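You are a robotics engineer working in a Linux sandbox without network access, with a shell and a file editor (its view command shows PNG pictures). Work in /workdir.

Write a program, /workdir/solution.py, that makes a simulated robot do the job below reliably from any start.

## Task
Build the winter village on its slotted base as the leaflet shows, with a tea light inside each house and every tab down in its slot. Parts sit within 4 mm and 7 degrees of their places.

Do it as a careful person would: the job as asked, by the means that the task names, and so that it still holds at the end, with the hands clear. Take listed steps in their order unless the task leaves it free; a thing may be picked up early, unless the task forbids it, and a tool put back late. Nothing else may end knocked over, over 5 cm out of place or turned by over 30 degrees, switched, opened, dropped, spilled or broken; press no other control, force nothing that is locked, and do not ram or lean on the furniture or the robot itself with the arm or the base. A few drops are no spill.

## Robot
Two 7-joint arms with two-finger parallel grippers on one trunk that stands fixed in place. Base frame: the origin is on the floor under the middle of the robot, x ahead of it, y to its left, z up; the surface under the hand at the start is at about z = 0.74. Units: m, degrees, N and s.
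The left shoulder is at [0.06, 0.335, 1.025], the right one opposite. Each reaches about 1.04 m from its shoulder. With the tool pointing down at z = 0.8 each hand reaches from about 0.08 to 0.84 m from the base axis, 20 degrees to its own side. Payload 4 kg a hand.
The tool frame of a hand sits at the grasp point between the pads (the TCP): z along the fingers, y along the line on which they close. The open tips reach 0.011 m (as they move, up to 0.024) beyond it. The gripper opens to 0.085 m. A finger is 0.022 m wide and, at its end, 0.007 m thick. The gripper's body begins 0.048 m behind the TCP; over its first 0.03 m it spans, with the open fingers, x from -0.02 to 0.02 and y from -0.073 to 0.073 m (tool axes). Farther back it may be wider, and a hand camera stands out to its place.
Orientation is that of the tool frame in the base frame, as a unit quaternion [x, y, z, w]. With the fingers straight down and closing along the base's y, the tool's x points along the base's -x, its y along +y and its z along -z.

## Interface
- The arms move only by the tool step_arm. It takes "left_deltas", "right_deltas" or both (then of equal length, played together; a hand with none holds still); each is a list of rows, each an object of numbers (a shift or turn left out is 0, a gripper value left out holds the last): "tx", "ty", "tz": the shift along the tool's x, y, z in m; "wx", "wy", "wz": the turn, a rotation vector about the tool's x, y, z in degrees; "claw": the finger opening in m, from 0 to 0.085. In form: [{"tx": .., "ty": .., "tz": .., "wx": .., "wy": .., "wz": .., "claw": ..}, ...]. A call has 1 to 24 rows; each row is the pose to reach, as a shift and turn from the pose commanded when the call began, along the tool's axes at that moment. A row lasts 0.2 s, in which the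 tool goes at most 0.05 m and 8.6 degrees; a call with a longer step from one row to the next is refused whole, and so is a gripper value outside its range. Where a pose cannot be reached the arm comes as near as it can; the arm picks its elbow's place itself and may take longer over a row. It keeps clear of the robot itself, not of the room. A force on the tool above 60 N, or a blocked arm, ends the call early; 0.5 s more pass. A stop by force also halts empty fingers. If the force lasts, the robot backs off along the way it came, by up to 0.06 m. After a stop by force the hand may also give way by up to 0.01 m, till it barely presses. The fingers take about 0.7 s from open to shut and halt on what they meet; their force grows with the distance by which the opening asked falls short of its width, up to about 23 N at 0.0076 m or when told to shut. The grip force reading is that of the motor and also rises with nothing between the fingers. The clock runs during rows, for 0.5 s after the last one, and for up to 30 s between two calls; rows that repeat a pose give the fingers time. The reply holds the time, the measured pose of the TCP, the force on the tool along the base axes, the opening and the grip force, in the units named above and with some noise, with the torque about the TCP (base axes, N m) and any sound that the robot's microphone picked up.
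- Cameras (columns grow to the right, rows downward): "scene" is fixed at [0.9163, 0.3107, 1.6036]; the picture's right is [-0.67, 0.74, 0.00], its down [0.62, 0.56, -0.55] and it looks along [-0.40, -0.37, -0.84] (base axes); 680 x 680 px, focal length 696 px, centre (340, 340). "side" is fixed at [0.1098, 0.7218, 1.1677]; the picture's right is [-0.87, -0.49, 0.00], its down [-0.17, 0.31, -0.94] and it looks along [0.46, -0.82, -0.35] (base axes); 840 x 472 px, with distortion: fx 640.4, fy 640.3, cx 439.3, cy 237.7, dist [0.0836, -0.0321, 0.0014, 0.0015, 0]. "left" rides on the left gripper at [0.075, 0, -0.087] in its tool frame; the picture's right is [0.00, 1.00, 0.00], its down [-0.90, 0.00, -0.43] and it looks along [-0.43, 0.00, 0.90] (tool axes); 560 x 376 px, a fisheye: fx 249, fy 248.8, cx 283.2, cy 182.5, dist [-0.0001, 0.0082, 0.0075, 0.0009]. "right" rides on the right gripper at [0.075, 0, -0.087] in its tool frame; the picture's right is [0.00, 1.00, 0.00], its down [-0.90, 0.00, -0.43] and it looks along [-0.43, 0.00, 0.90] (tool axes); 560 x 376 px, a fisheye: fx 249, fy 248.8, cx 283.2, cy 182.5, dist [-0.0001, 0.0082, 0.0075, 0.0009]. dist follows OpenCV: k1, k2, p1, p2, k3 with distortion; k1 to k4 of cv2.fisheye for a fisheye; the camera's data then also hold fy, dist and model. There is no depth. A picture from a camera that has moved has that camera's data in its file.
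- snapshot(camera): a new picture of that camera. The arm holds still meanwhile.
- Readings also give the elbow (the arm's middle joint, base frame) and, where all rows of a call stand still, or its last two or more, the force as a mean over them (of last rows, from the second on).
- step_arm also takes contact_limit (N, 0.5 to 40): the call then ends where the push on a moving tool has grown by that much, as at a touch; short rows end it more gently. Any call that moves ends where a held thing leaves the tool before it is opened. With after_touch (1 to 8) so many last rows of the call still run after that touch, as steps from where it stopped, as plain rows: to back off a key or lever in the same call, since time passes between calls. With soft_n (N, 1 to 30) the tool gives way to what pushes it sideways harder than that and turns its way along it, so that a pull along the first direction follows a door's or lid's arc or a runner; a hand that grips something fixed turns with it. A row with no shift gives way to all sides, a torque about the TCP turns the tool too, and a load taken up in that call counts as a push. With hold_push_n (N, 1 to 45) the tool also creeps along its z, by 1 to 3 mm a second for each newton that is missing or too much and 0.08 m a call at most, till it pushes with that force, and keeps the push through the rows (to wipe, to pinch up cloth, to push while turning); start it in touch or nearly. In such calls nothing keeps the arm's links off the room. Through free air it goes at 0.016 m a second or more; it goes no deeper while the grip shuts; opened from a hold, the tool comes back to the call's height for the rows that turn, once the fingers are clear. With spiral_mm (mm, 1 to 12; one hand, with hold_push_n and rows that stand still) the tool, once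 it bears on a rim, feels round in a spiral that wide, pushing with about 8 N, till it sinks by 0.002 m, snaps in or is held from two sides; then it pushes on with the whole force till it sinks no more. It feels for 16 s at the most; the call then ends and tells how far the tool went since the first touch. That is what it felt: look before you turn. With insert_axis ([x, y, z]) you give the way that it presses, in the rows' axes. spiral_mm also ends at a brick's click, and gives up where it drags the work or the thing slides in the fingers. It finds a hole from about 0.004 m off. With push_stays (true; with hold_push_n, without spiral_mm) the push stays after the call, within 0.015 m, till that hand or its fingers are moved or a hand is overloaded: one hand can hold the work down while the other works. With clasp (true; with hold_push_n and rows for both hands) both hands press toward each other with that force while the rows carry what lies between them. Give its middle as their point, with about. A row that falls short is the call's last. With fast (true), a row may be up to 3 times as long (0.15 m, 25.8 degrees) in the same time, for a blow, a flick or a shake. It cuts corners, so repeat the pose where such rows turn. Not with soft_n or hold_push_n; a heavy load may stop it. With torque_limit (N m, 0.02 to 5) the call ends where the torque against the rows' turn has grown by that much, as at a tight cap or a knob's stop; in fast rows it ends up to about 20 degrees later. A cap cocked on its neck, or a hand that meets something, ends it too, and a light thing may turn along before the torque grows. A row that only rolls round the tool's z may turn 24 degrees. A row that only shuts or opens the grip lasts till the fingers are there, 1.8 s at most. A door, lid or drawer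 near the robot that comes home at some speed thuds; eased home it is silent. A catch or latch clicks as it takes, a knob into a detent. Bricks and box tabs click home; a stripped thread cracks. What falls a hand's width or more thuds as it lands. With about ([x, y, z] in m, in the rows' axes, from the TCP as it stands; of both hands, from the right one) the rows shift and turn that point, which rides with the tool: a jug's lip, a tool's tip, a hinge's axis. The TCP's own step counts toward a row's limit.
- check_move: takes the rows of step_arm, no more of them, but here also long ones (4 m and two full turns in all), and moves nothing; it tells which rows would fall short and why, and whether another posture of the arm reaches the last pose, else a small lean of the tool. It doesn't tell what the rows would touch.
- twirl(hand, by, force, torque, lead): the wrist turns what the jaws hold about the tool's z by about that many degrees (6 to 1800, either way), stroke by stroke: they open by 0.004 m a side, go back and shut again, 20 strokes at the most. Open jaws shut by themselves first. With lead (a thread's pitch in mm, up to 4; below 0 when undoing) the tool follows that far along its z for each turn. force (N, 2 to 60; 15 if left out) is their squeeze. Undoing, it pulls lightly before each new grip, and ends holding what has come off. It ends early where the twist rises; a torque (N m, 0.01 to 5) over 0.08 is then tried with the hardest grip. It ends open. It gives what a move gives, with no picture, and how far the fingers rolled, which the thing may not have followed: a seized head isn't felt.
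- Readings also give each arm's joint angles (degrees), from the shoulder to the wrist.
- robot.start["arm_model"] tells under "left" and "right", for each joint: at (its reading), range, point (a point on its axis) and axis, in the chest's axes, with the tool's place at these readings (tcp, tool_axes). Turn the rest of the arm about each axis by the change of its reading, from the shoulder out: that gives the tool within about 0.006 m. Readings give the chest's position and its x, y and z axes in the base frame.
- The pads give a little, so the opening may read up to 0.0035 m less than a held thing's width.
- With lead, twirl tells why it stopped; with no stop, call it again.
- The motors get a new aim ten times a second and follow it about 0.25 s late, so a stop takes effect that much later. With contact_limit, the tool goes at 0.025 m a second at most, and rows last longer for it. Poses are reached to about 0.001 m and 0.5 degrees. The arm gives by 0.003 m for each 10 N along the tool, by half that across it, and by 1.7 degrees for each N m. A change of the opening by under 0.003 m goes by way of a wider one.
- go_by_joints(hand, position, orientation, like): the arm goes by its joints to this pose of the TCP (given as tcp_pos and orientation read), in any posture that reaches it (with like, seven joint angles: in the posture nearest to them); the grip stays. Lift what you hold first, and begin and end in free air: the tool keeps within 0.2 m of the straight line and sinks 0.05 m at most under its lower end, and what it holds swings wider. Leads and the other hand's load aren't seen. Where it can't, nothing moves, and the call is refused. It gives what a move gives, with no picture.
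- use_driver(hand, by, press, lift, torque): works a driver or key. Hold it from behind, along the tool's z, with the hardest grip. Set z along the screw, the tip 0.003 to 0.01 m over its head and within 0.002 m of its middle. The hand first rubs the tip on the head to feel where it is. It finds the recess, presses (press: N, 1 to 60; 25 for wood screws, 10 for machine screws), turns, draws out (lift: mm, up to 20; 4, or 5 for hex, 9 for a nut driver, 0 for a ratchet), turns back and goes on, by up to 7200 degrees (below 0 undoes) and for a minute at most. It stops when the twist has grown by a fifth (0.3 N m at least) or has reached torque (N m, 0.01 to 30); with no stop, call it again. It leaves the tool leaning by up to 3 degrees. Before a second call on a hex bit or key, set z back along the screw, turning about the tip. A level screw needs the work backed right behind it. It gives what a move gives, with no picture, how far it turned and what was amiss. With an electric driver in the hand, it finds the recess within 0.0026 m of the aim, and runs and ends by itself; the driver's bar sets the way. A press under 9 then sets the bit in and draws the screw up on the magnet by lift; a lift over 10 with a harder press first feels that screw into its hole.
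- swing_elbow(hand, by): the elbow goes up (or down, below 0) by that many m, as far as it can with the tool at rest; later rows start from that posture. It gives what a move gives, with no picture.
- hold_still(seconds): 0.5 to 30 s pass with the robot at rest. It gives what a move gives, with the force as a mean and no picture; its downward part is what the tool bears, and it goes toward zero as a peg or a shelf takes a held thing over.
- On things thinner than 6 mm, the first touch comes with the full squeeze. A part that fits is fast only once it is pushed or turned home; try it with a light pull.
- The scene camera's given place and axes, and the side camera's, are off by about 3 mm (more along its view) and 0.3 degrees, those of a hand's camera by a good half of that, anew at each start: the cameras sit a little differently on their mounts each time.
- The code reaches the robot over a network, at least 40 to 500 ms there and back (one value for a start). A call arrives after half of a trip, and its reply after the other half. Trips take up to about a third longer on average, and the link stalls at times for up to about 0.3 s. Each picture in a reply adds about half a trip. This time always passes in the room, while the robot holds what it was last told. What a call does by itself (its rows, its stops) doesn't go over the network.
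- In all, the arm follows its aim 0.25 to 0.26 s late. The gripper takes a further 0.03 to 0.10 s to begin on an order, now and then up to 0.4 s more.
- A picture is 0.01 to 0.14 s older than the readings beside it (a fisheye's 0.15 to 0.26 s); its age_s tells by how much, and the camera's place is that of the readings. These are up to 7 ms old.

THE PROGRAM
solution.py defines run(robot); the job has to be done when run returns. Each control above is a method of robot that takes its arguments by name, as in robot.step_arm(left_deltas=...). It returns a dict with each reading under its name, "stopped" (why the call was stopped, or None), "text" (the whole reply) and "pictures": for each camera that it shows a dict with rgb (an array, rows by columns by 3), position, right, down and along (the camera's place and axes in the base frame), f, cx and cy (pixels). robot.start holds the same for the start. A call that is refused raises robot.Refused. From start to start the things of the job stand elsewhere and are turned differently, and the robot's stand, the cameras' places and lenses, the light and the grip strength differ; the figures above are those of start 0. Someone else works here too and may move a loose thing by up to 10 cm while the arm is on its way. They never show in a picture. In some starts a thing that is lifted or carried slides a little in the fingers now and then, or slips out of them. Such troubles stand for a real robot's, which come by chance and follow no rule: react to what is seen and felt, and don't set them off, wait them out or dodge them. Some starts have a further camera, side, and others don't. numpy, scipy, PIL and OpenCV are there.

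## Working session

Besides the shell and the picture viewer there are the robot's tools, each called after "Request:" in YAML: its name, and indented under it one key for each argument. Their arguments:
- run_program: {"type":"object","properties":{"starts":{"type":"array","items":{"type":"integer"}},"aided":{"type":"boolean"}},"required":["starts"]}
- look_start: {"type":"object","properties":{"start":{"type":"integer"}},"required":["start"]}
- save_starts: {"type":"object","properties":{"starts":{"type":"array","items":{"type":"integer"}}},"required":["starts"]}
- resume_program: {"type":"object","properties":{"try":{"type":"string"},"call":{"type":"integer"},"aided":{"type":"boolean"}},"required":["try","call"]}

Start 0 reads:
clock: 0.0
left_tcp_pos: [0.4209, 0.1851, 1.0719]
left_orientation: [-0.001, 1.0, 0.0, 0.0]
left_contact_force: [1.1, -0.1, -0.6]
left_wrist_torque: [0.02, -0.01, -0.04]
left_opening: 0.085
left_gripper_force: 0.1
left_joint angles: [-2.3, 13.2, -30.6, 88.6, 6.8, 80.0, 151.1]
left_elbow: [0.1543, 0.3418, 1.4345]
right_tcp_pos: [0.4907, -0.2341, 1.0632]
right_orientation: [0.0, 1.0, 0.0, 0.001]
right_contact_force: [0.4, 0.1, 0.0]
right_wrist_torque: [0.02, 0.02, 0.03]
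right_opening: 0.085
right_gripper_force: 0.1
right_joint angles: [-26.9, 31.9, -67.7, 80.0, 29.3, 87.1, 141.0]
right_elbow: [0.2511, -0.4366, 1.3835]
chest position: [-0.0, 0.0, 1.0248]
chest axes: [[1.0, 0.0004, 0.0], [-0.0004, 1.0, 0.0], [0.0, 0.0, 1.0]]
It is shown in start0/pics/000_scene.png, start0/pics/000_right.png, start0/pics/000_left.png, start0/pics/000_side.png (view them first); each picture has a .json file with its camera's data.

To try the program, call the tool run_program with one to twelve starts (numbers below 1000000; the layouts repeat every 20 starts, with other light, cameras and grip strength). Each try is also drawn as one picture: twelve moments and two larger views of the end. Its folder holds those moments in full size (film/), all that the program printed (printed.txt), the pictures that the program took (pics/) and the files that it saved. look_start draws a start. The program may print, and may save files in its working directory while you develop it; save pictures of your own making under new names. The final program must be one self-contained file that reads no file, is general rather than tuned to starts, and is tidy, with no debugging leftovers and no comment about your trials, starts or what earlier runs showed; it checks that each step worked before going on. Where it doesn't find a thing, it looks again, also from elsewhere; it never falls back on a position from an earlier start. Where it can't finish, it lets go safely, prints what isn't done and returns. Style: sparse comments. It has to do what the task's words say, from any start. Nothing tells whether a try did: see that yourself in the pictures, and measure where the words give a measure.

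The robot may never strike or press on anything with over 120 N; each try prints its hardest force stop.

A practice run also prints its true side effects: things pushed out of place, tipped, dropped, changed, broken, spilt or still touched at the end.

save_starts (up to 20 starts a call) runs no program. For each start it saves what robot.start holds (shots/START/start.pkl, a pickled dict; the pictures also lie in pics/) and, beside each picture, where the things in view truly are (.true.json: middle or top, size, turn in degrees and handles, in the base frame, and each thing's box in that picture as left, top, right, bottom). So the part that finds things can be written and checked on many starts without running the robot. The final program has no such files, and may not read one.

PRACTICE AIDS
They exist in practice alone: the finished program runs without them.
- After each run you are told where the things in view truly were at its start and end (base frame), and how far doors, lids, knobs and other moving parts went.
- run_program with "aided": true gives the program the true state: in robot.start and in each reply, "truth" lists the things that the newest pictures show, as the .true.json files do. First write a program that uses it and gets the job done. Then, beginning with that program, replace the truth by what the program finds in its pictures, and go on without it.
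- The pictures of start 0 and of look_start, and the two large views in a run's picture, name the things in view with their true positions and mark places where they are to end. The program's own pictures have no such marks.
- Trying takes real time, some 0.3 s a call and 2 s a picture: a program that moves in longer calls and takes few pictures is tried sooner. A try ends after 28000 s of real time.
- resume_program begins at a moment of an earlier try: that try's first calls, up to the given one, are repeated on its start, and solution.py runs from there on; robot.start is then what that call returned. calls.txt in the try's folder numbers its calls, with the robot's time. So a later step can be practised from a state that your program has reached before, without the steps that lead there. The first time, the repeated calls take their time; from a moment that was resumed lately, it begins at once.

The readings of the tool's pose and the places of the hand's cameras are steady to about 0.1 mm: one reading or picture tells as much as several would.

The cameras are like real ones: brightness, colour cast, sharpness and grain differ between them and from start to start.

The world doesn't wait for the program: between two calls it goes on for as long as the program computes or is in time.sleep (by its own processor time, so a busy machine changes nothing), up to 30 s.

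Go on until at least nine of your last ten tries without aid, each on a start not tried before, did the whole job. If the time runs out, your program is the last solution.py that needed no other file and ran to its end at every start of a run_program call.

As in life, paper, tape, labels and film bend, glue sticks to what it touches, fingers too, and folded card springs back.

```bash
cd /workdir; ls -laR . | head -50; cat start0/pics/*.json; nproc; free -g
```

```text
.:
total 16
drwxr-xr-x  4 agent agent 4096 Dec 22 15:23 .
drwxr-xr-x 22 root  root  4096 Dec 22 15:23 ..
drwxr-xr-x  2 agent agent 4096 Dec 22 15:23 pics
drwxr-xr-x  3 agent agent 4096 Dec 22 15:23 start0

./pics:
total 8
drwxr-xr-x 2 agent agent 4096 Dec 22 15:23 .
drwxr-xr-x 4 agent agent 4096 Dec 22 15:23 ..

./start0:
total 12
drwxr-xr-x 3 agent agent 4096 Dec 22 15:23 .
drwxr-xr-x 4 agent agent 4096 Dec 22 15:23 ..
drwxr-xr-x 2 agent agent 4096 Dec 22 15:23 pics

./start0/pics:
total 1928
drwxr-xr-x 2 agent agent   4096 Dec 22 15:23 .
drwxr-xr-x 3 agent agent   4096 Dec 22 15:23 ..
-rw-r--r-- 1 agent agent    273 Jan  1  1970 000_left.json
-rw-r--r-- 1 agent agent 302558 Jan  1  1970 000_left.png
-rw-r--r-- 1 agent agent    271 Jan  1  1970 000_right.json
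-rw-r--r-- 1 agent agent 288597 Jan  1  1970 000_right.png
-rw-r--r-- 1 agent agent    198 Jan  1  1970 000_scene.json
-rw-r--r-- 1 agent agent 801170 Jan  1  1970 000_scene.png
-rw-r--r-- 1 agent agent    277 Jan  1  1970 000_side.json
-rw-r--r-- 1 agent agent 551207 Jan  1  1970 000_side.png
{"position": [0.3449, 0.1848, 1.1582], "right": [-0.0023, 1.0, -0.0014], "down": [0.9023, 0.0027, 0.4312], "along": [0.4312, -0.0003, -0.9023], "f": 249.0, "cx": 283.2, "cy": 182.5, "fy": 248.8, "dist": [-0.0001, 0.0082, 0.0075, 0.0009], "model": "fisheye", "age_s": 0.245}{"position": [0.4155, -0.2338, 1.1509], "right": [-0.0017, 1.0, -0.0008], "down": [0.9018, 0.0019, 0.4322], "along": [0.4322, -0.0, -0.9018], "f": 249.0, "cx": 283.2, "cy": 182.5, "fy": 248.8, "dist": [-0.0001, 0.0082, 0.0075, 0.0009], "model": "fisheye", "age_s": 0.176}{"position": [0.9163, 0.3107, 1.6036], "right": [-0.6721, 0.7404, 0.0], "down": [0.6206, 0.5633, -0.5454], "along": [-0.4039, -0.3666, -0.8382], "f": 696.0, "cx": 340.0, "cy": 340.0, "age_s": 0.048}{"position": [0.1098, 0.7218, 1.1677], "right": [-0.8722, -0.4892, 0.0], "down": [-0.1725, 0.3076, -0.9358], "along": [0.4577, -0.8162, -0.3526], "f": 640.4, "cx": 439.3, "cy": 237.7, "fy": 640.3, "dist": [0.0836, -0.0321, 0.0014, 0.0015, 0], "model": "radial", "age_s": 0.053}2
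               total        used        free      shared  buff/cache   available
Mem:               3           0           3           0           0           3
Swap:              0           0           0
```

View /workdir/start0/pics/000_scene.png

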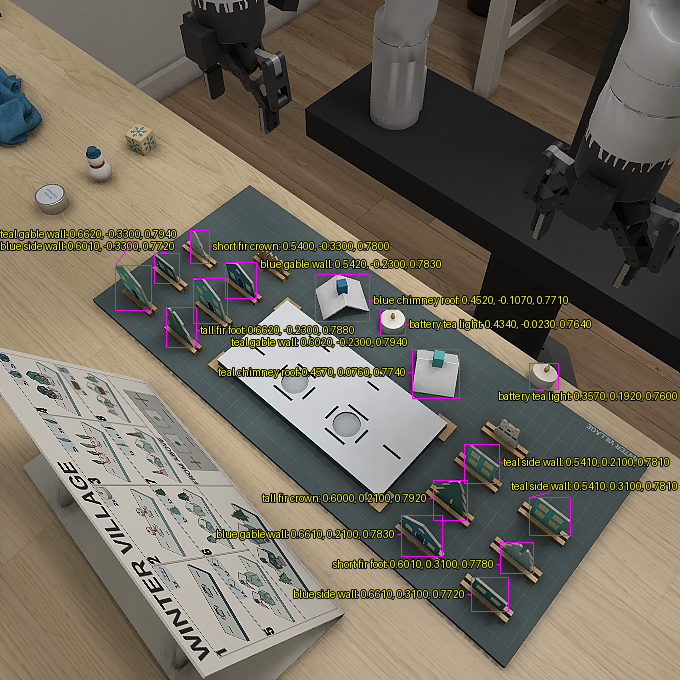

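View /workdir/start0/pics/000_right.png

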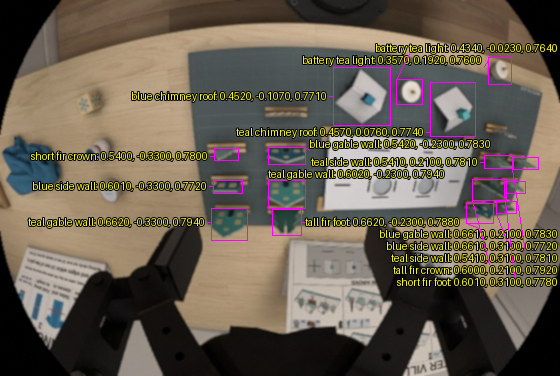

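View /workdir/start0/pics/000_left.png

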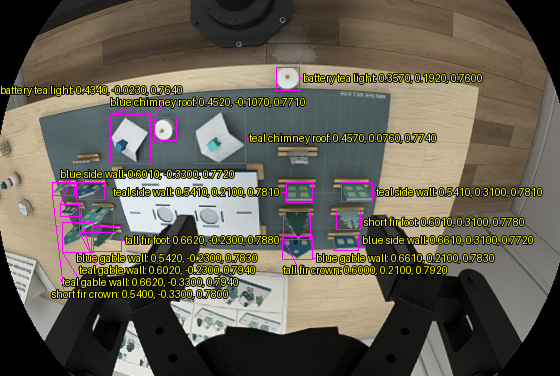

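View /workdir/start0/pics/000_side.png

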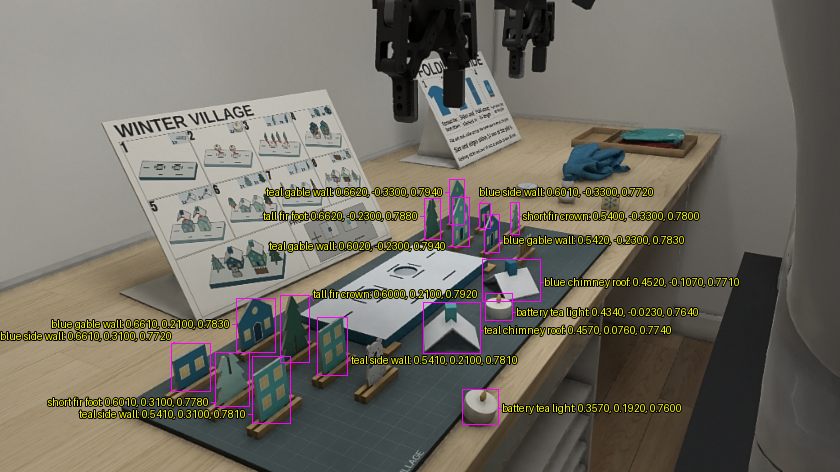

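Request:
save_starts:
  starts: [0,1,2,3,4,5,6,7,8,9,10,11,12,13,14,15,16,17,18,19]

```text
shots/0: start.pkl, pics/000_scene.true.json, pics/000_right.true.json, pics/000_left.true.json, pics/000_side.true.json
shots/1: start.pkl, pics/000_scene.true.json, pics/000_right.true.json, pics/000_left.true.json, pics/000_side.true.json
shots/2: start.pkl, pics/000_scene.true.json, pics/000_right.true.json, pics/000_left.true.json, pics/000_side.true.json
shots/3: start.pkl, pics/000_scene.true.json, pics/000_right.true.json, pics/000_left.true.json, pics/000_side.true.json
shots/4: start.pkl, pics/000_scene.true.json, pics/000_right.true.json, pics/000_left.true.json, pics/000_side.true.json
shots/5: start.pkl, pics/000_scene.true.json, pics/000_right.true.json, pics/000_left.true.json, pics/000_side.true.json
shots/6: start.pkl, pics/000_scene.true.json, pics/000_right.true.json, pics/000_left.true.json, pics/000_side.true.json
shots/7: start.pkl, pics/000_scene.true.json, pics/000_right.true.json, pics/000_left.true.json, pics/000_side.true.json
shots/8: start.pkl, pics/000_scene.true.json, pics/000_right.true.json, pics/000_left.true.json, pics/000_side.true.json
shots/9: start.pkl, pics/000_scene.true.json, pics/000_right.true.json, pics/000_left.true.json, pics/000_side.true.json
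shots/10: start.pkl, pics/000_scene.true.json, pics/000_right.true.json, pics/000_left.true.json, pics/000_side.true.json
shots/11: start.pkl, pics/000_scene.true.json, pics/000_right.true.json, pics/000_left.true.json, pics/000_side.true.json
shots/12: start.pkl, pics/000_scene.true.json, pics/000_right.true.json, pics/000_left.true.json, pics/000_side.true.json
shots/13: start.pkl, pics/000_scene.true.json, pics/000_right.true.json, pics/000_left.true.json, pics/000_side.true.json
shots/14: start.pkl, pics/000_scene.true.json, pics/000_right.true.json, pics/000_left.true.json, pics/000_side.true.json
shots/15: start.pkl, pics/000_scene.true.json, pics/000_right.true.json, pics/000_left.true.json, pics/000_side.true.json
shots/16: start.pkl, pics/000_scene.true.json, pics/000_right.true.json, pics/000_left.true.json, pics/000_side.true.json
shots/17: start.pkl, pics/000_scene.true.json, pics/000_right.true.json, pics/000_left.true.json, pics/000_side.true.json
shots/18: start.pkl, pics/000_scene.true.json, pics/000_right.true.json, pics/000_left.true.json, pics/000_side.true.json
shots/19: start.pkl, pics/000_scene.true.json, pics/000_right.true.json, pics/000_left.true.json, pics/000_side.true.json
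```

```bash
cd /workdir; ls shots/0 shots/0/pics; cat shots/0/pics/000_scene.true.json; python3 -c "
import pickle
d=pickle.load(open('shots/0/start.pkl','rb'))
for k,v in d.items():
    if k=='pictures':
        for c,p in v.items(): print(c,{a:(b if a!='rgb' else b.shape) for a,b in p.items()})
    else: print(k,repr(v))
"; python3 -V; pip list 2>/dev/null; which gcc g++ cc clang
```

```text
shots/0:
pics
start.pkl

shots/0/pics:
000_left.json
000_left.png
000_left.true.json
000_right.json
000_right.png
000_right.true.json
000_scene.json
000_scene.png
000_scene.true.json
000_side.json
000_side.png
000_side.true.json
{"time_s": 0.0, "things": [{"name": "blue gable wall", "centre": [0.661, 0.21, 0.783], "size": [0.056, 0.003, 0.071], "yaw": -90.0, "tilt": 2, "foot_top_z": [0.748, 0.819], "box": [401, 515, 442, 556]}, {"name": "blue side wall", "centre": [0.601, -0.33, 0.772], "size": [0.043, 0.003, 0.048], "yaw": -90.0, "tilt": 2, "foot_top_z": [0.748, 0.796], "box": [154, 253, 179, 283]}, {"name": "blue gable wall", "centre": [0.542, -0.23, 0.783], "size": [0.056, 0.003, 0.071], "yaw": -90.0, "tilt": 2, "foot_top_z": [0.748, 0.819], "box": [225, 262, 256, 298]}, {"name": "blue side wall", "centre": [0.661, 0.31, 0.772], "size": [0.043, 0.003, 0.048], "yaw": -90.0, "tilt": 2, "foot_top_z": [0.748, 0.796], "box": [471, 577, 508, 611]}, {"name": "blue chimney roof", "centre": [0.452, -0.107, 0.771], "size": [0.07, 0.058, 0.047], "yaw": 146.0, "tilt": 0, "foot_top_z": [0.748, 0.794], "box": [315, 274, 369, 321]}, {"name": "battery tea light", "centre": [0.357, 0.192, 0.76], "size": [0.036, 0.036, 0.032], "yaw": 62.0, "tilt": 15, "foot_top_z": [0.738, 0.782], "box": [529, 363, 558, 389]}, {"name": "teal gable wall", "centre": [0.602, -0.23, 0.794], "size": [0.056, 0.003, 0.093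], "yaw": -90.0, "tilt": 2, "foot_top_z": [0.748, 0.841], "box": [193, 278, 227, 323]}, {"name": "teal side wall", "centre": [0.541, 0.21, 0.781], "size": [0.043, 0.003, 0.066], "yaw": -90.0, "tilt": 2, "foot_top_z": [0.748, 0.814], "box": [464, 444, 499, 483]}, {"name": "teal gable wall", "centre": [0.662, -0.33, 0.794], "size": [0.056, 0.003, 0.093], "yaw": -90.0, "tilt": 2, "foot_top_z": [0.748, 0.841], "box": [115, 265, 151, 310]}, {"name": "teal side wall", "centre": [0.541, 0.31, 0.781], "size": [0.043, 0.003, 0.066], "yaw": -90.0, "tilt": 2, "foot_top_z": [0.748, 0.814], "box": [529, 497, 570, 535]}, {"name": "teal chimney roof", "centre": [0.457, 0.076, 0.774], "size": [0.07, 0.058, 0.052], "yaw": 33.0, "tilt": 0, "foot_top_z": [0.748, 0.799], "box": [412, 349, 459, 398]}, {"name": "battery tea light", "centre": [0.434, -0.023, 0.764], "size": [0.036, 0.036, 0.032], "yaw": 153.0, "tilt": 0, "foot_top_z": [0.748, 0.78], "box": [380, 309, 405, 335]}, {"name": "tall fir foot", "centre": [0.662, -0.23, 0.788], "size": [0.054, 0.003, 0.08], "yaw": -90.0, "tilt": 2, "foot_top_z": [0.748, 0.828], "box": [166, 307, 196, 347]}, {"name": "tall fir crown", "centre": [0.6, 0.21, 0.792], "size": [0.054, 0.003, 0.088], "yaw": -90.0, "tilt": 0, "foot_top_z": [0.748, 0.836], "box": [433, 480, 467, 520]}, {"name": "short fir foot", "centre": [0.601, 0.31, 0.778], "size": [0.044, 0.003, 0.061], "yaw": -90.0, "tilt": 2, "foot_top_z": [0.748, 0.809], "box": [500, 542, 533, 573]}, {"name": "short fir crown", "centre": [0.54, -0.33, 0.78], "size": [0.044, 0.003, 0.064], "yaw": -90.0, "tilt": 0, "foot_top_z": [0.748, 0.812], "box": [190, 230, 209, 263]}]}stopped None
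text 'clock: 0.0\nleft_tcp_pos: [0.4209, 0.1851, 1.0719]\nleft_orientation: [-0.001, 1.0, 0.0, 0.0]\nleft_contact_force: [1.1, -0.1, -0.6]\nleft_wrist_torque: [0.02, -0.01, -0.04]\nleft_opening: 0.085\nleft_gripper_force: 0.1\nleft_joint angles: [-2.3, 13.2, -30.6, 88.6, 6.8, 80.0, 151.1]\nleft_elbow: [0.1543, 0.3418, 1.4345]\nright_tcp_pos: [0.4907, -0.2341, 1.0632]\nright_orientation: [0.0, 1.0, 0.0, 0.001]\nright_contact_force: [0.4, 0.1, 0.0]\nright_wrist_torque: [0.02, 0.02, 0.03]\nright_opening: 0.085\nright_gripper_force: 0.1\nright_joint angles: [-26.9, 31.9, -67.7, 80.0, 29.3, 87.1, 141.0]\nright_elbow: [0.2511, -0.4366, 1.3835]\nchest position: [-0.0, 0.0, 1.0248]\nchest axes: [[1.0, 0.0004, 0.0], [-0.0004, 1.0, 0.0], [0.0, 0.0, 1.0]]'
clock 0.0
left_tcp_pos [0.4209, 0.1851, 1.0719]
left_orientation [-0.001, 1.0, 0.0, 0.0]
left_contact_force [1.1, -0.1, -0.6]
left_wrist_torque [0.02, -0.01, -0.04]
left_opening 0.085
left_gripper_force 0.1
left_joint angles [-2.3, 13.2, -30.6, 88.6, 6.8, 80.0, 151.1]
left_elbow [0.1543, 0.3418, 1.4345]
right_tcp_pos [0.4907, -0.2341, 1.0632]
right_orientation [0.0, 1.0, 0.0, 0.001]
right_contact_force [0.4, 0.1, 0.0]
right_wrist_torque [0.02, 0.02, 0.03]
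right_opening 0.085
right_gripper_force 0.1
right_joint angles [-26.9, 31.9, -67.7, 80.0, 29.3, 87.1, 141.0]
right_elbow [0.2511, -0.4366, 1.3835]
chest position [-0.0, 0.0, 1.0248]
chest axes [[1.0, 0.0004, 0.0], [-0.0004, 1.0, 0.0], [0.0, 0.0, 1.0]]
scene {'position': array([0.9163, 0.3107, 1.6036]), 'right': array([-0.6721,  0.7404,  0.    ]), 'down': array([ 0.6206,  0.5633, -0.5454]), 'along': array([-0.4039, -0.3666, -0.8382]), 'f': 696.0, 'cx': 340.0, 'cy': 340.0, 'age_s': 0.048, 'rgb': (680, 680, 3)}
right {'position': array([ 0.4155, -0.2338,  1.1509]), 'right': array([-1.7e-03,  1.0e+00, -8.0e-04]), 'down': array([0.9018, 0.0019, 0.4322]), 'along': array([ 0.4322, -0.    , -0.9018]), 'f': 249.0, 'cx': 283.2, 'cy': 182.5, 'fy': 248.8, 'dist': array([-0.0001,  0.0082,  0.0075,  0.0009]), 'model': 'fisheye', 'age_s': 0.176, 'rgb': (376, 560, 3)}
left {'position': array([0.3449, 0.1848, 1.1582]), 'right': array([-0.0023,  1.    , -0.0014]), 'down': array([0.9023, 0.0027, 0.4312]), 'along': array([ 4.312e-01, -3.000e-04, -9.023e-01]), 'f': 249.0, 'cx': 283.2, 'cy': 182.5, 'fy': 248.8, 'dist': array([-0.0001,  0.0082,  0.0075,  0.0009]), 'model': 'fisheye', 'age_s': 0.245, 'rgb': (376, 560, 3)}
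side {'position': array([0.1098, 0.7218, 1.1677]), 'right': array([-0.8722, -0.4892,  0.    ]), 'down': array([-0.1725,  0.3076, -0.9358]), 'along': array([ 0.4577, -0.8162, -0.3526]), 'f': 640.4, 'cx': 439.3, 'cy': 237.7, 'fy': 640.3, 'dist': array([ 0.0836, -0.0321,  0.0014,  0.0015,  0.    ]), 'model': 'radial', 'age_s': 0.053, 'rgb': (472, 840, 3)}
arm_model {'left': {'at': [-2.32, 13.25, -30.65, 88.6, 6.82, 80.03, 151.14], 'range': [[-175.0, 175.0], [-126.0, 126.0], [-175.0, 175.0], [2.0, 145.0], [-175.0, 175.0], [-117.0, 117.0], [-175.0, 175.0]], 'point': [[0.06, 0.33, -0.1284], [0.0598, 0.3354, 0.0], [0.1077, 0.3437, 0.2048], [0.1529, 0.34, 0.4103], [0.3298, 0.2354, 0.3749], [0.4211, 0.185, 0.3566], [0.421, 0.1848, 0.1891]], 'axis': [[0.0, 0.0, -1.0], [-0.0405, 0.9992, 0.0], [0.229, 0.0093, 0.9734], [0.4609, 0.8797, -0.1168], [0.8628, -0.475, -0.1733], [0.4823, 0.876, 0.0], [0.0, 0.0001, -1.0]], 'slides': [False, False, False, False, False, False, False], 'tcp': [0.421, 0.1848, 0.0471], 'tool_axes': [[-1.0, -0.0005, 0.0], [-0.0005, 1.0, 0.0001], [0.0, 0.0001, -1.0]]}, 'right': {'at': [-26.92, 31.88, -67.75, 80.01, 29.33, 87.07, 141.03], 'range': [[-175.0, 175.0], [-126.0, 126.0], [-175.0, 175.0], [2.0, 145.0], [-175.0, 175.0], [-117.0, 117.0], [-175.0, 175.0]], 'point': [[0.06, -0.33, -0.1284], [0.0576, -0.3348, 0.0], [0.1538, -0.3908, 0.1786], [0.2495, -0.4367, 0.3604], [0.408, -0.3014, 0.3532], [0.4901, -0.2347, 0.3479], [0.4903, -0.2345, 0.1805]], 'axis': [[0.0, 0.0, 1.0], [0.4527, 0.8917, 0.0], [-0.471, 0.2391, -0.8491], [-0.5294, 0.6934, 0.4888], [-0.7767, -0.6279, 0.0496], [-0.6287, 0.7776, -0.0004], [-0.0014, -0.0006, 1.0]], 'slides': [False, False, False, False, False, False, False], 'tcp': [0.4905, -0.2344, 0.0384], 'tool_axes': [[-1.0, 0.0002, -0.0014],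 [0.0002, 1.0, 0.0006], [0.0014, 0.0006, -1.0]]}}
Python 3.13.15which: no gcc in (/usr/local/sbin:/usr/local/bin:/usr/sbin:/usr/bin:/sbin:/bin)
which: no g++ in (/usr/local/sbin:/usr/local/bin:/usr/sbin:/usr/bin:/sbin:/bin)
which: no cc in (/usr/local/sbin:/usr/local/bin:/usr/sbin:/usr/bin:/sbin:/bin)
which: no clang in (/usr/local/sbin:/usr/local/bin:/usr/sbin:/usr/bin:/sbin:/bin)
```

View /workdir/shots/0/pics/000_scene.png

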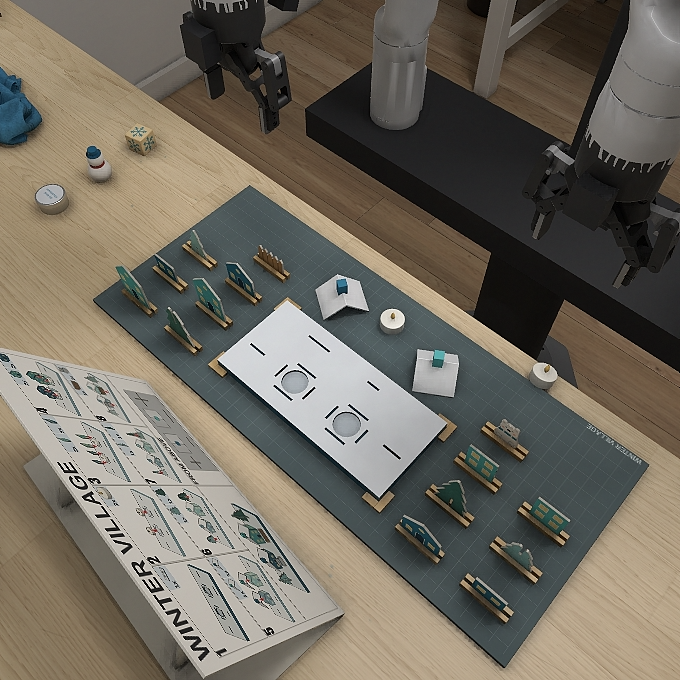

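```bash
cd /workdir; mkdir -p v; python3 -c "
import cv2,numpy as np,scipy
print(cv2.__version__,np.__version__,scipy.__version__)
for k in range(2):
    ims=[cv2.imread(f'shots/{i}/pics/000_scene.png') for i in range(1+k*6,7+k*6)]
    print([i.shape for i in ims])
    ims=[cv2.resize(i,(680,680)) for i in ims]
    cv2.imwrite(f'v/m{k}.png',np.vstack([np.hstack(ims[:3]),np.hstack(ims[3:])]))
"
python3 -c "
import json,glob,pickle
for s in range(20):
    d=pickle.load(open(f'shots/{s}/start.pkl','rb'))
    print(s,d['left_tcp_pos'],d['right_tcp_pos'],d['chest position'],[(c,p['rgb'].shape[:2],p['f'],p['position'].tolist() if c in('scene','side') else '') for c,p in d['pictures'].items()])
"
python3 -c "
import json,glob,pickle
for s in range(4):
    T={}
    for f in glob.glob(f'shots/{s}/pics/*.true.json'):
        for t in json.load(open(f))['things']:
            t.pop('box');T[str(t)]=t
    print(s)
    for t in T.values(): print('  ',list(t.values()))
"
```

```text
4.12.0 2.3.5 1.16.1
[(680, 680, 3), (680, 680, 3), (680, 680, 3), (680, 680, 3), (680, 680, 3), (680, 680, 3)]
[(680, 680, 3), (680, 680, 3), (680, 680, 3), (680, 680, 3), (680, 680, 3), (680, 680, 3)]
0 [0.4209, 0.1851, 1.0719] [0.4907, -0.2341, 1.0632] [-0.0, 0.0, 1.0248] [('scene', (680, 680), 696.0, [0.9163, 0.3107, 1.6036]), ('right', (376, 560), 249.0, ''), ('left', (376, 560), 249.0, ''), ('side', (472, 840), 640.4, [0.1098, 0.7218, 1.1677])]
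1 [0.4995, 0.4408, 0.9925] [0.525, -0.1399, 1.007] [-0.0, 0.0001, 1.0248] [('scene', (680, 680), 652.2, [0.0175, 0.7941, 1.3776]), ('right', (376, 560), 249.0, ''), ('left', (376, 560), 249.0, ''), ('side', (472, 840), 640.4, [0.4206, 1.3241, 1.1934])]
2 [0.4681, 0.2767, 1.0141] [0.5179, -0.1639, 1.0406] [0.0001, -0.0002, 1.0246] [('scene', (680, 680), 792.1, [0.0114, -0.3728, 1.5751]), ('right', (376, 560), 249.0, ''), ('left', (376, 560), 249.0, ''), ('side', (472, 840), 640.4, [0.0847, -0.7186, 1.0759])]
3 [0.4485, 0.3072, 1.0481] [0.454, -0.073, 1.0851] [-0.0002, 0.0, 1.0248] [('scene', (680, 680), 809.2, [-0.2509, -0.3769, 1.3956]), ('right', (376, 560), 249.0, ''), ('left', (376, 560), 249.0, ''), ('side', (472, 840), 611.9, [0.2002, 0.8768, 1.2734])]
4 [0.5083, 0.1917, 1.0055] [0.489, -0.2374, 1.0521] [-0.0, 0.0, 1.0247] [('scene', (680, 680), 733.5, [0.0347, -0.3495, 1.6424]), ('right', (376, 560), 249.0, ''), ('left', (376, 560), 249.0, ''), ('side', (472, 840), 640.4, [0.1897, -0.7985, 1.1045])]
5 [0.4742, 0.2656, 1.0772] [0.5191, -0.16, 1.0076] [0.0001, -0.0001, 1.0248] [('scene', (680, 680), 874.5, [0.2357, 0.8488, 1.3543]), ('right', (376, 560), 249.0, ''), ('left', (376, 560), 249.0, ''), ('side', (472, 840), 640.4, [-0.2589, 1.4627, 1.5546])]
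6 [0.471, 0.2713, 1.0954] [0.5113, -0.1844, 1.0442] [-0.0, -0.0, 1.0246] [('scene', (680, 680), 684.3, [0.8806, -0.1071, 1.6099]), ('right', (376, 560), 249.0, ''), ('left', (376, 560), 249.0, ''), ('side', (472, 840), 634.5, [0.2782, -0.7346, 1.1564])]
7 [0.5412, 0.0471, 1.0681] [0.4833, -0.3995, 1.0193] [-0.0, -0.0002, 1.0247] [('scene', (680, 680), 881.4, [0.1526, -0.7838, 1.3987]), ('right', (376, 560), 249.0, ''), ('left', (376, 560), 249.0, ''), ('side', (472, 840), 640.4, [0.1195, -0.0048, 1.7823])]
8 [0.4547, 0.0695, 1.0936] [0.4267, -0.3369, 1.0738] [0.0, 0.0001, 1.0247] [('scene', (680, 680), 649.3, [0.8142, -0.4866, 1.555]), ('right', (376, 560), 249.0, ''), ('left', (376, 560), 249.0, ''), ('side', (472, 840), 640.4, [0.2665, 0.7548, 1.1319])]
9 [0.5238, 0.1445, 1.0354] [0.4793, -0.2568, 1.0427] [-0.0001, 0.0001, 1.0248] [('scene', (680, 680), 793.3, [-0.0427, -0.3745, 1.6019]), ('right', (376, 560), 249.0, ''), ('left', (376, 560), 249.0, ''), ('side', (472, 840), 632.4, [0.0946, 0.8072, 1.2673])]
10 [0.4518, 0.0849, 1.0501] [0.4883, -0.239, 1.0335] [-0.0, -0.0001, 1.0249] [('scene', (680, 680), 679.8, [0.8363, -0.5054, 1.4226]), ('right', (376, 560), 249.0, ''), ('left', (376, 560), 249.0, ''), ('side', (472, 840), 640.4, [-0.0282, -1.1388, 1.3039])]
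11 [0.436, 0.1457, 1.0459] [0.4335, -0.1535, 1.0642] [0.0002, -0.0001, 1.0249] [('scene', (680, 680), 934.1, [0.2359, 1.121, 1.5519]), ('right', (376, 560), 249.0, ''), ('left', (376, 560), 249.0, ''), ('side', (472, 840), 640.4, [-0.2426, 1.513, 1.3825])]
12 [0.4317, 0.1577, 1.0625] [0.4753, -0.2644, 1.0009] [0.0002, 0.0001, 1.0247] [('scene', (680, 680), 710.9, [-0.0048, -0.3715, 1.6211]), ('right', (376, 560), 249.0, ''), ('left', (376, 560), 249.0, ''), ('side', (472, 840), 611.6, [0.1769, 0.8084, 1.2778])]
13 [0.5215, 0.3093, 1.0324] [0.5012, -0.2104, 1.0465] [-0.0001, 0.0001, 1.0246] [('scene', (680, 680), 696.4, [0.923, -0.1545, 1.5789]), ('right', (376, 560), 249.0, ''), ('left', (376, 560), 249.0, ''), ('side', (472, 840), 640.4, [0.0262, 0.8579, 1.1397])]
14 [0.432, 0.1576, 1.0744] [0.4992, -0.2153, 1.0406] [-0.0002, -0.0, 1.0248] [('scene', (680, 680), 659.2, [0.071, 0.7604, 1.3622]), ('right', (376, 560), 249.0, ''), ('left', (376, 560), 249.0, ''), ('side', (472, 840), 640.4, [0.1691, -0.8046, 1.0599])]
15 [0.4563, 0.0559, 0.9949] [0.4649, -0.2815, 1.0788] [0.0, -0.0001, 1.025] [('scene', (680, 680), 614.1, [0.131, 0.6555, 1.3545]), ('right', (376, 560), 249.0, ''), ('left', (376, 560), 249.0, ''), ('side', (472, 840), 640.4, [-0.1019, 1.4497, 1.2545])]
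16 [0.4358, 0.1468, 1.0563] [0.4908, -0.2339, 1.0102] [0.0002, 0.0001, 1.0246] [('scene', (680, 680), 618.8, [0.4317, 0.7564, 1.4111]), ('right', (376, 560), 249.0, ''), ('left', (376, 560), 249.0, ''), ('side', (472, 840), 640.4, [0.0826, 1.5444, 1.3905])]
17 [0.4877, 0.2399, 1.0685] [0.5002, -0.2125, 1.0488] [0.0001, -0.0001, 1.0249] [('scene', (680, 680), 663.2, [0.7178, 0.5825, 1.5589]), ('right', (376, 560), 249.0, ''), ('left', (376, 560), 249.0, ''), ('side', (472, 840), 640.4, [0.427, 0.8819, 1.1099])]
18 [0.4166, 0.1947, 1.0703] [0.4339, -0.1516, 1.0671] [0.0, -0.0002, 1.0248] [('scene', (680, 680), 754.9, [0.1818, 0.8873, 1.3973]), ('right', (376, 560), 249.0, ''), ('left', (376, 560), 249.0, ''), ('side', (472, 840), 640.4, [-0.2604, 1.5756, 1.3864])]
19 [0.5226, 0.3755, 1.0076] [0.4531, -0.0793, 1.0486] [0.0001, -0.0, 1.0247] [('scene', (680, 680), 584.5, [0.7869, -0.4867, 1.4373]), ('right', (376, 560), 249.0, ''), ('left', (376, 560), 249.0, ''), ('side', (472, 840), 599.9, [0.2253, -0.6722, 1.2818])]
0
   ['blue gable wall', [0.661, 0.21, 0.783], [0.056, 0.003, 0.071], -90.0, 2, [0.748, 0.819]]
   ['blue side wall', [0.601, -0.33, 0.772], [0.043, 0.003, 0.048], -90.0, 2, [0.748, 0.796]]
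   ['blue gable wall', [0.542, -0.23, 0.783], [0.056, 0.003, 0.071], -90.0, 2, [0.748, 0.819]]
   ['blue side wall', [0.661, 0.31, 0.772], [0.043, 0.003, 0.048], -90.0, 2, [0.748, 0.796]]
   ['blue chimney roof', [0.452, -0.107, 0.771], [0.07, 0.058, 0.047], 146.0, 0, [0.748, 0.794]]
   ['battery tea light', [0.357, 0.192, 0.76], [0.036, 0.036, 0.032], 62.0, 15, [0.738, 0.782]]
   ['teal gable wall', [0.602, -0.23, 0.794], [0.056, 0.003, 0.093], -90.0, 2, [0.748, 0.841]]
   ['teal side wall', [0.541, 0.21, 0.781], [0.043, 0.003, 0.066], -90.0, 2, [0.748, 0.814]]
   ['teal gable wall', [0.662, -0.33, 0.794], [0.056, 0.003, 0.093], -90.0, 2, [0.748, 0.841]]
   ['teal side wall', [0.541, 0.31, 0.781], [0.043, 0.003, 0.066], -90.0, 2, [0.748, 0.814]]
   ['teal chimney roof', [0.457, 0.076, 0.774], [0.07, 0.058, 0.052], 33.0, 0, [0.748, 0.799]]
   ['battery tea light', [0.434, -0.023, 0.764], [0.036, 0.036, 0.032], 153.0, 0, [0.748, 0.78]]
   ['tall fir foot', [0.662, -0.23, 0.788], [0.054, 0.003, 0.08], -90.0, 2, [0.748, 0.828]]
   ['tall fir crown', [0.6, 0.21, 0.792], [0.054, 0.003, 0.088], -90.0, 0, [0.748, 0.836]]
   ['short fir foot', [0.601, 0.31, 0.778], [0.044, 0.003, 0.061], -90.0, 2, [0.748, 0.809]]
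   ['short fir crown', [0.54, -0.33, 0.78], [0.044, 0.003, 0.064], -90.0, 0, [0.748, 0.812]]Traceback (most recent call last):
  File "<string>", line 7, in <module>
    t.pop('box');T[str(t)]=t
    ~~~~~^^^^^^^
KeyError: 'box'
```

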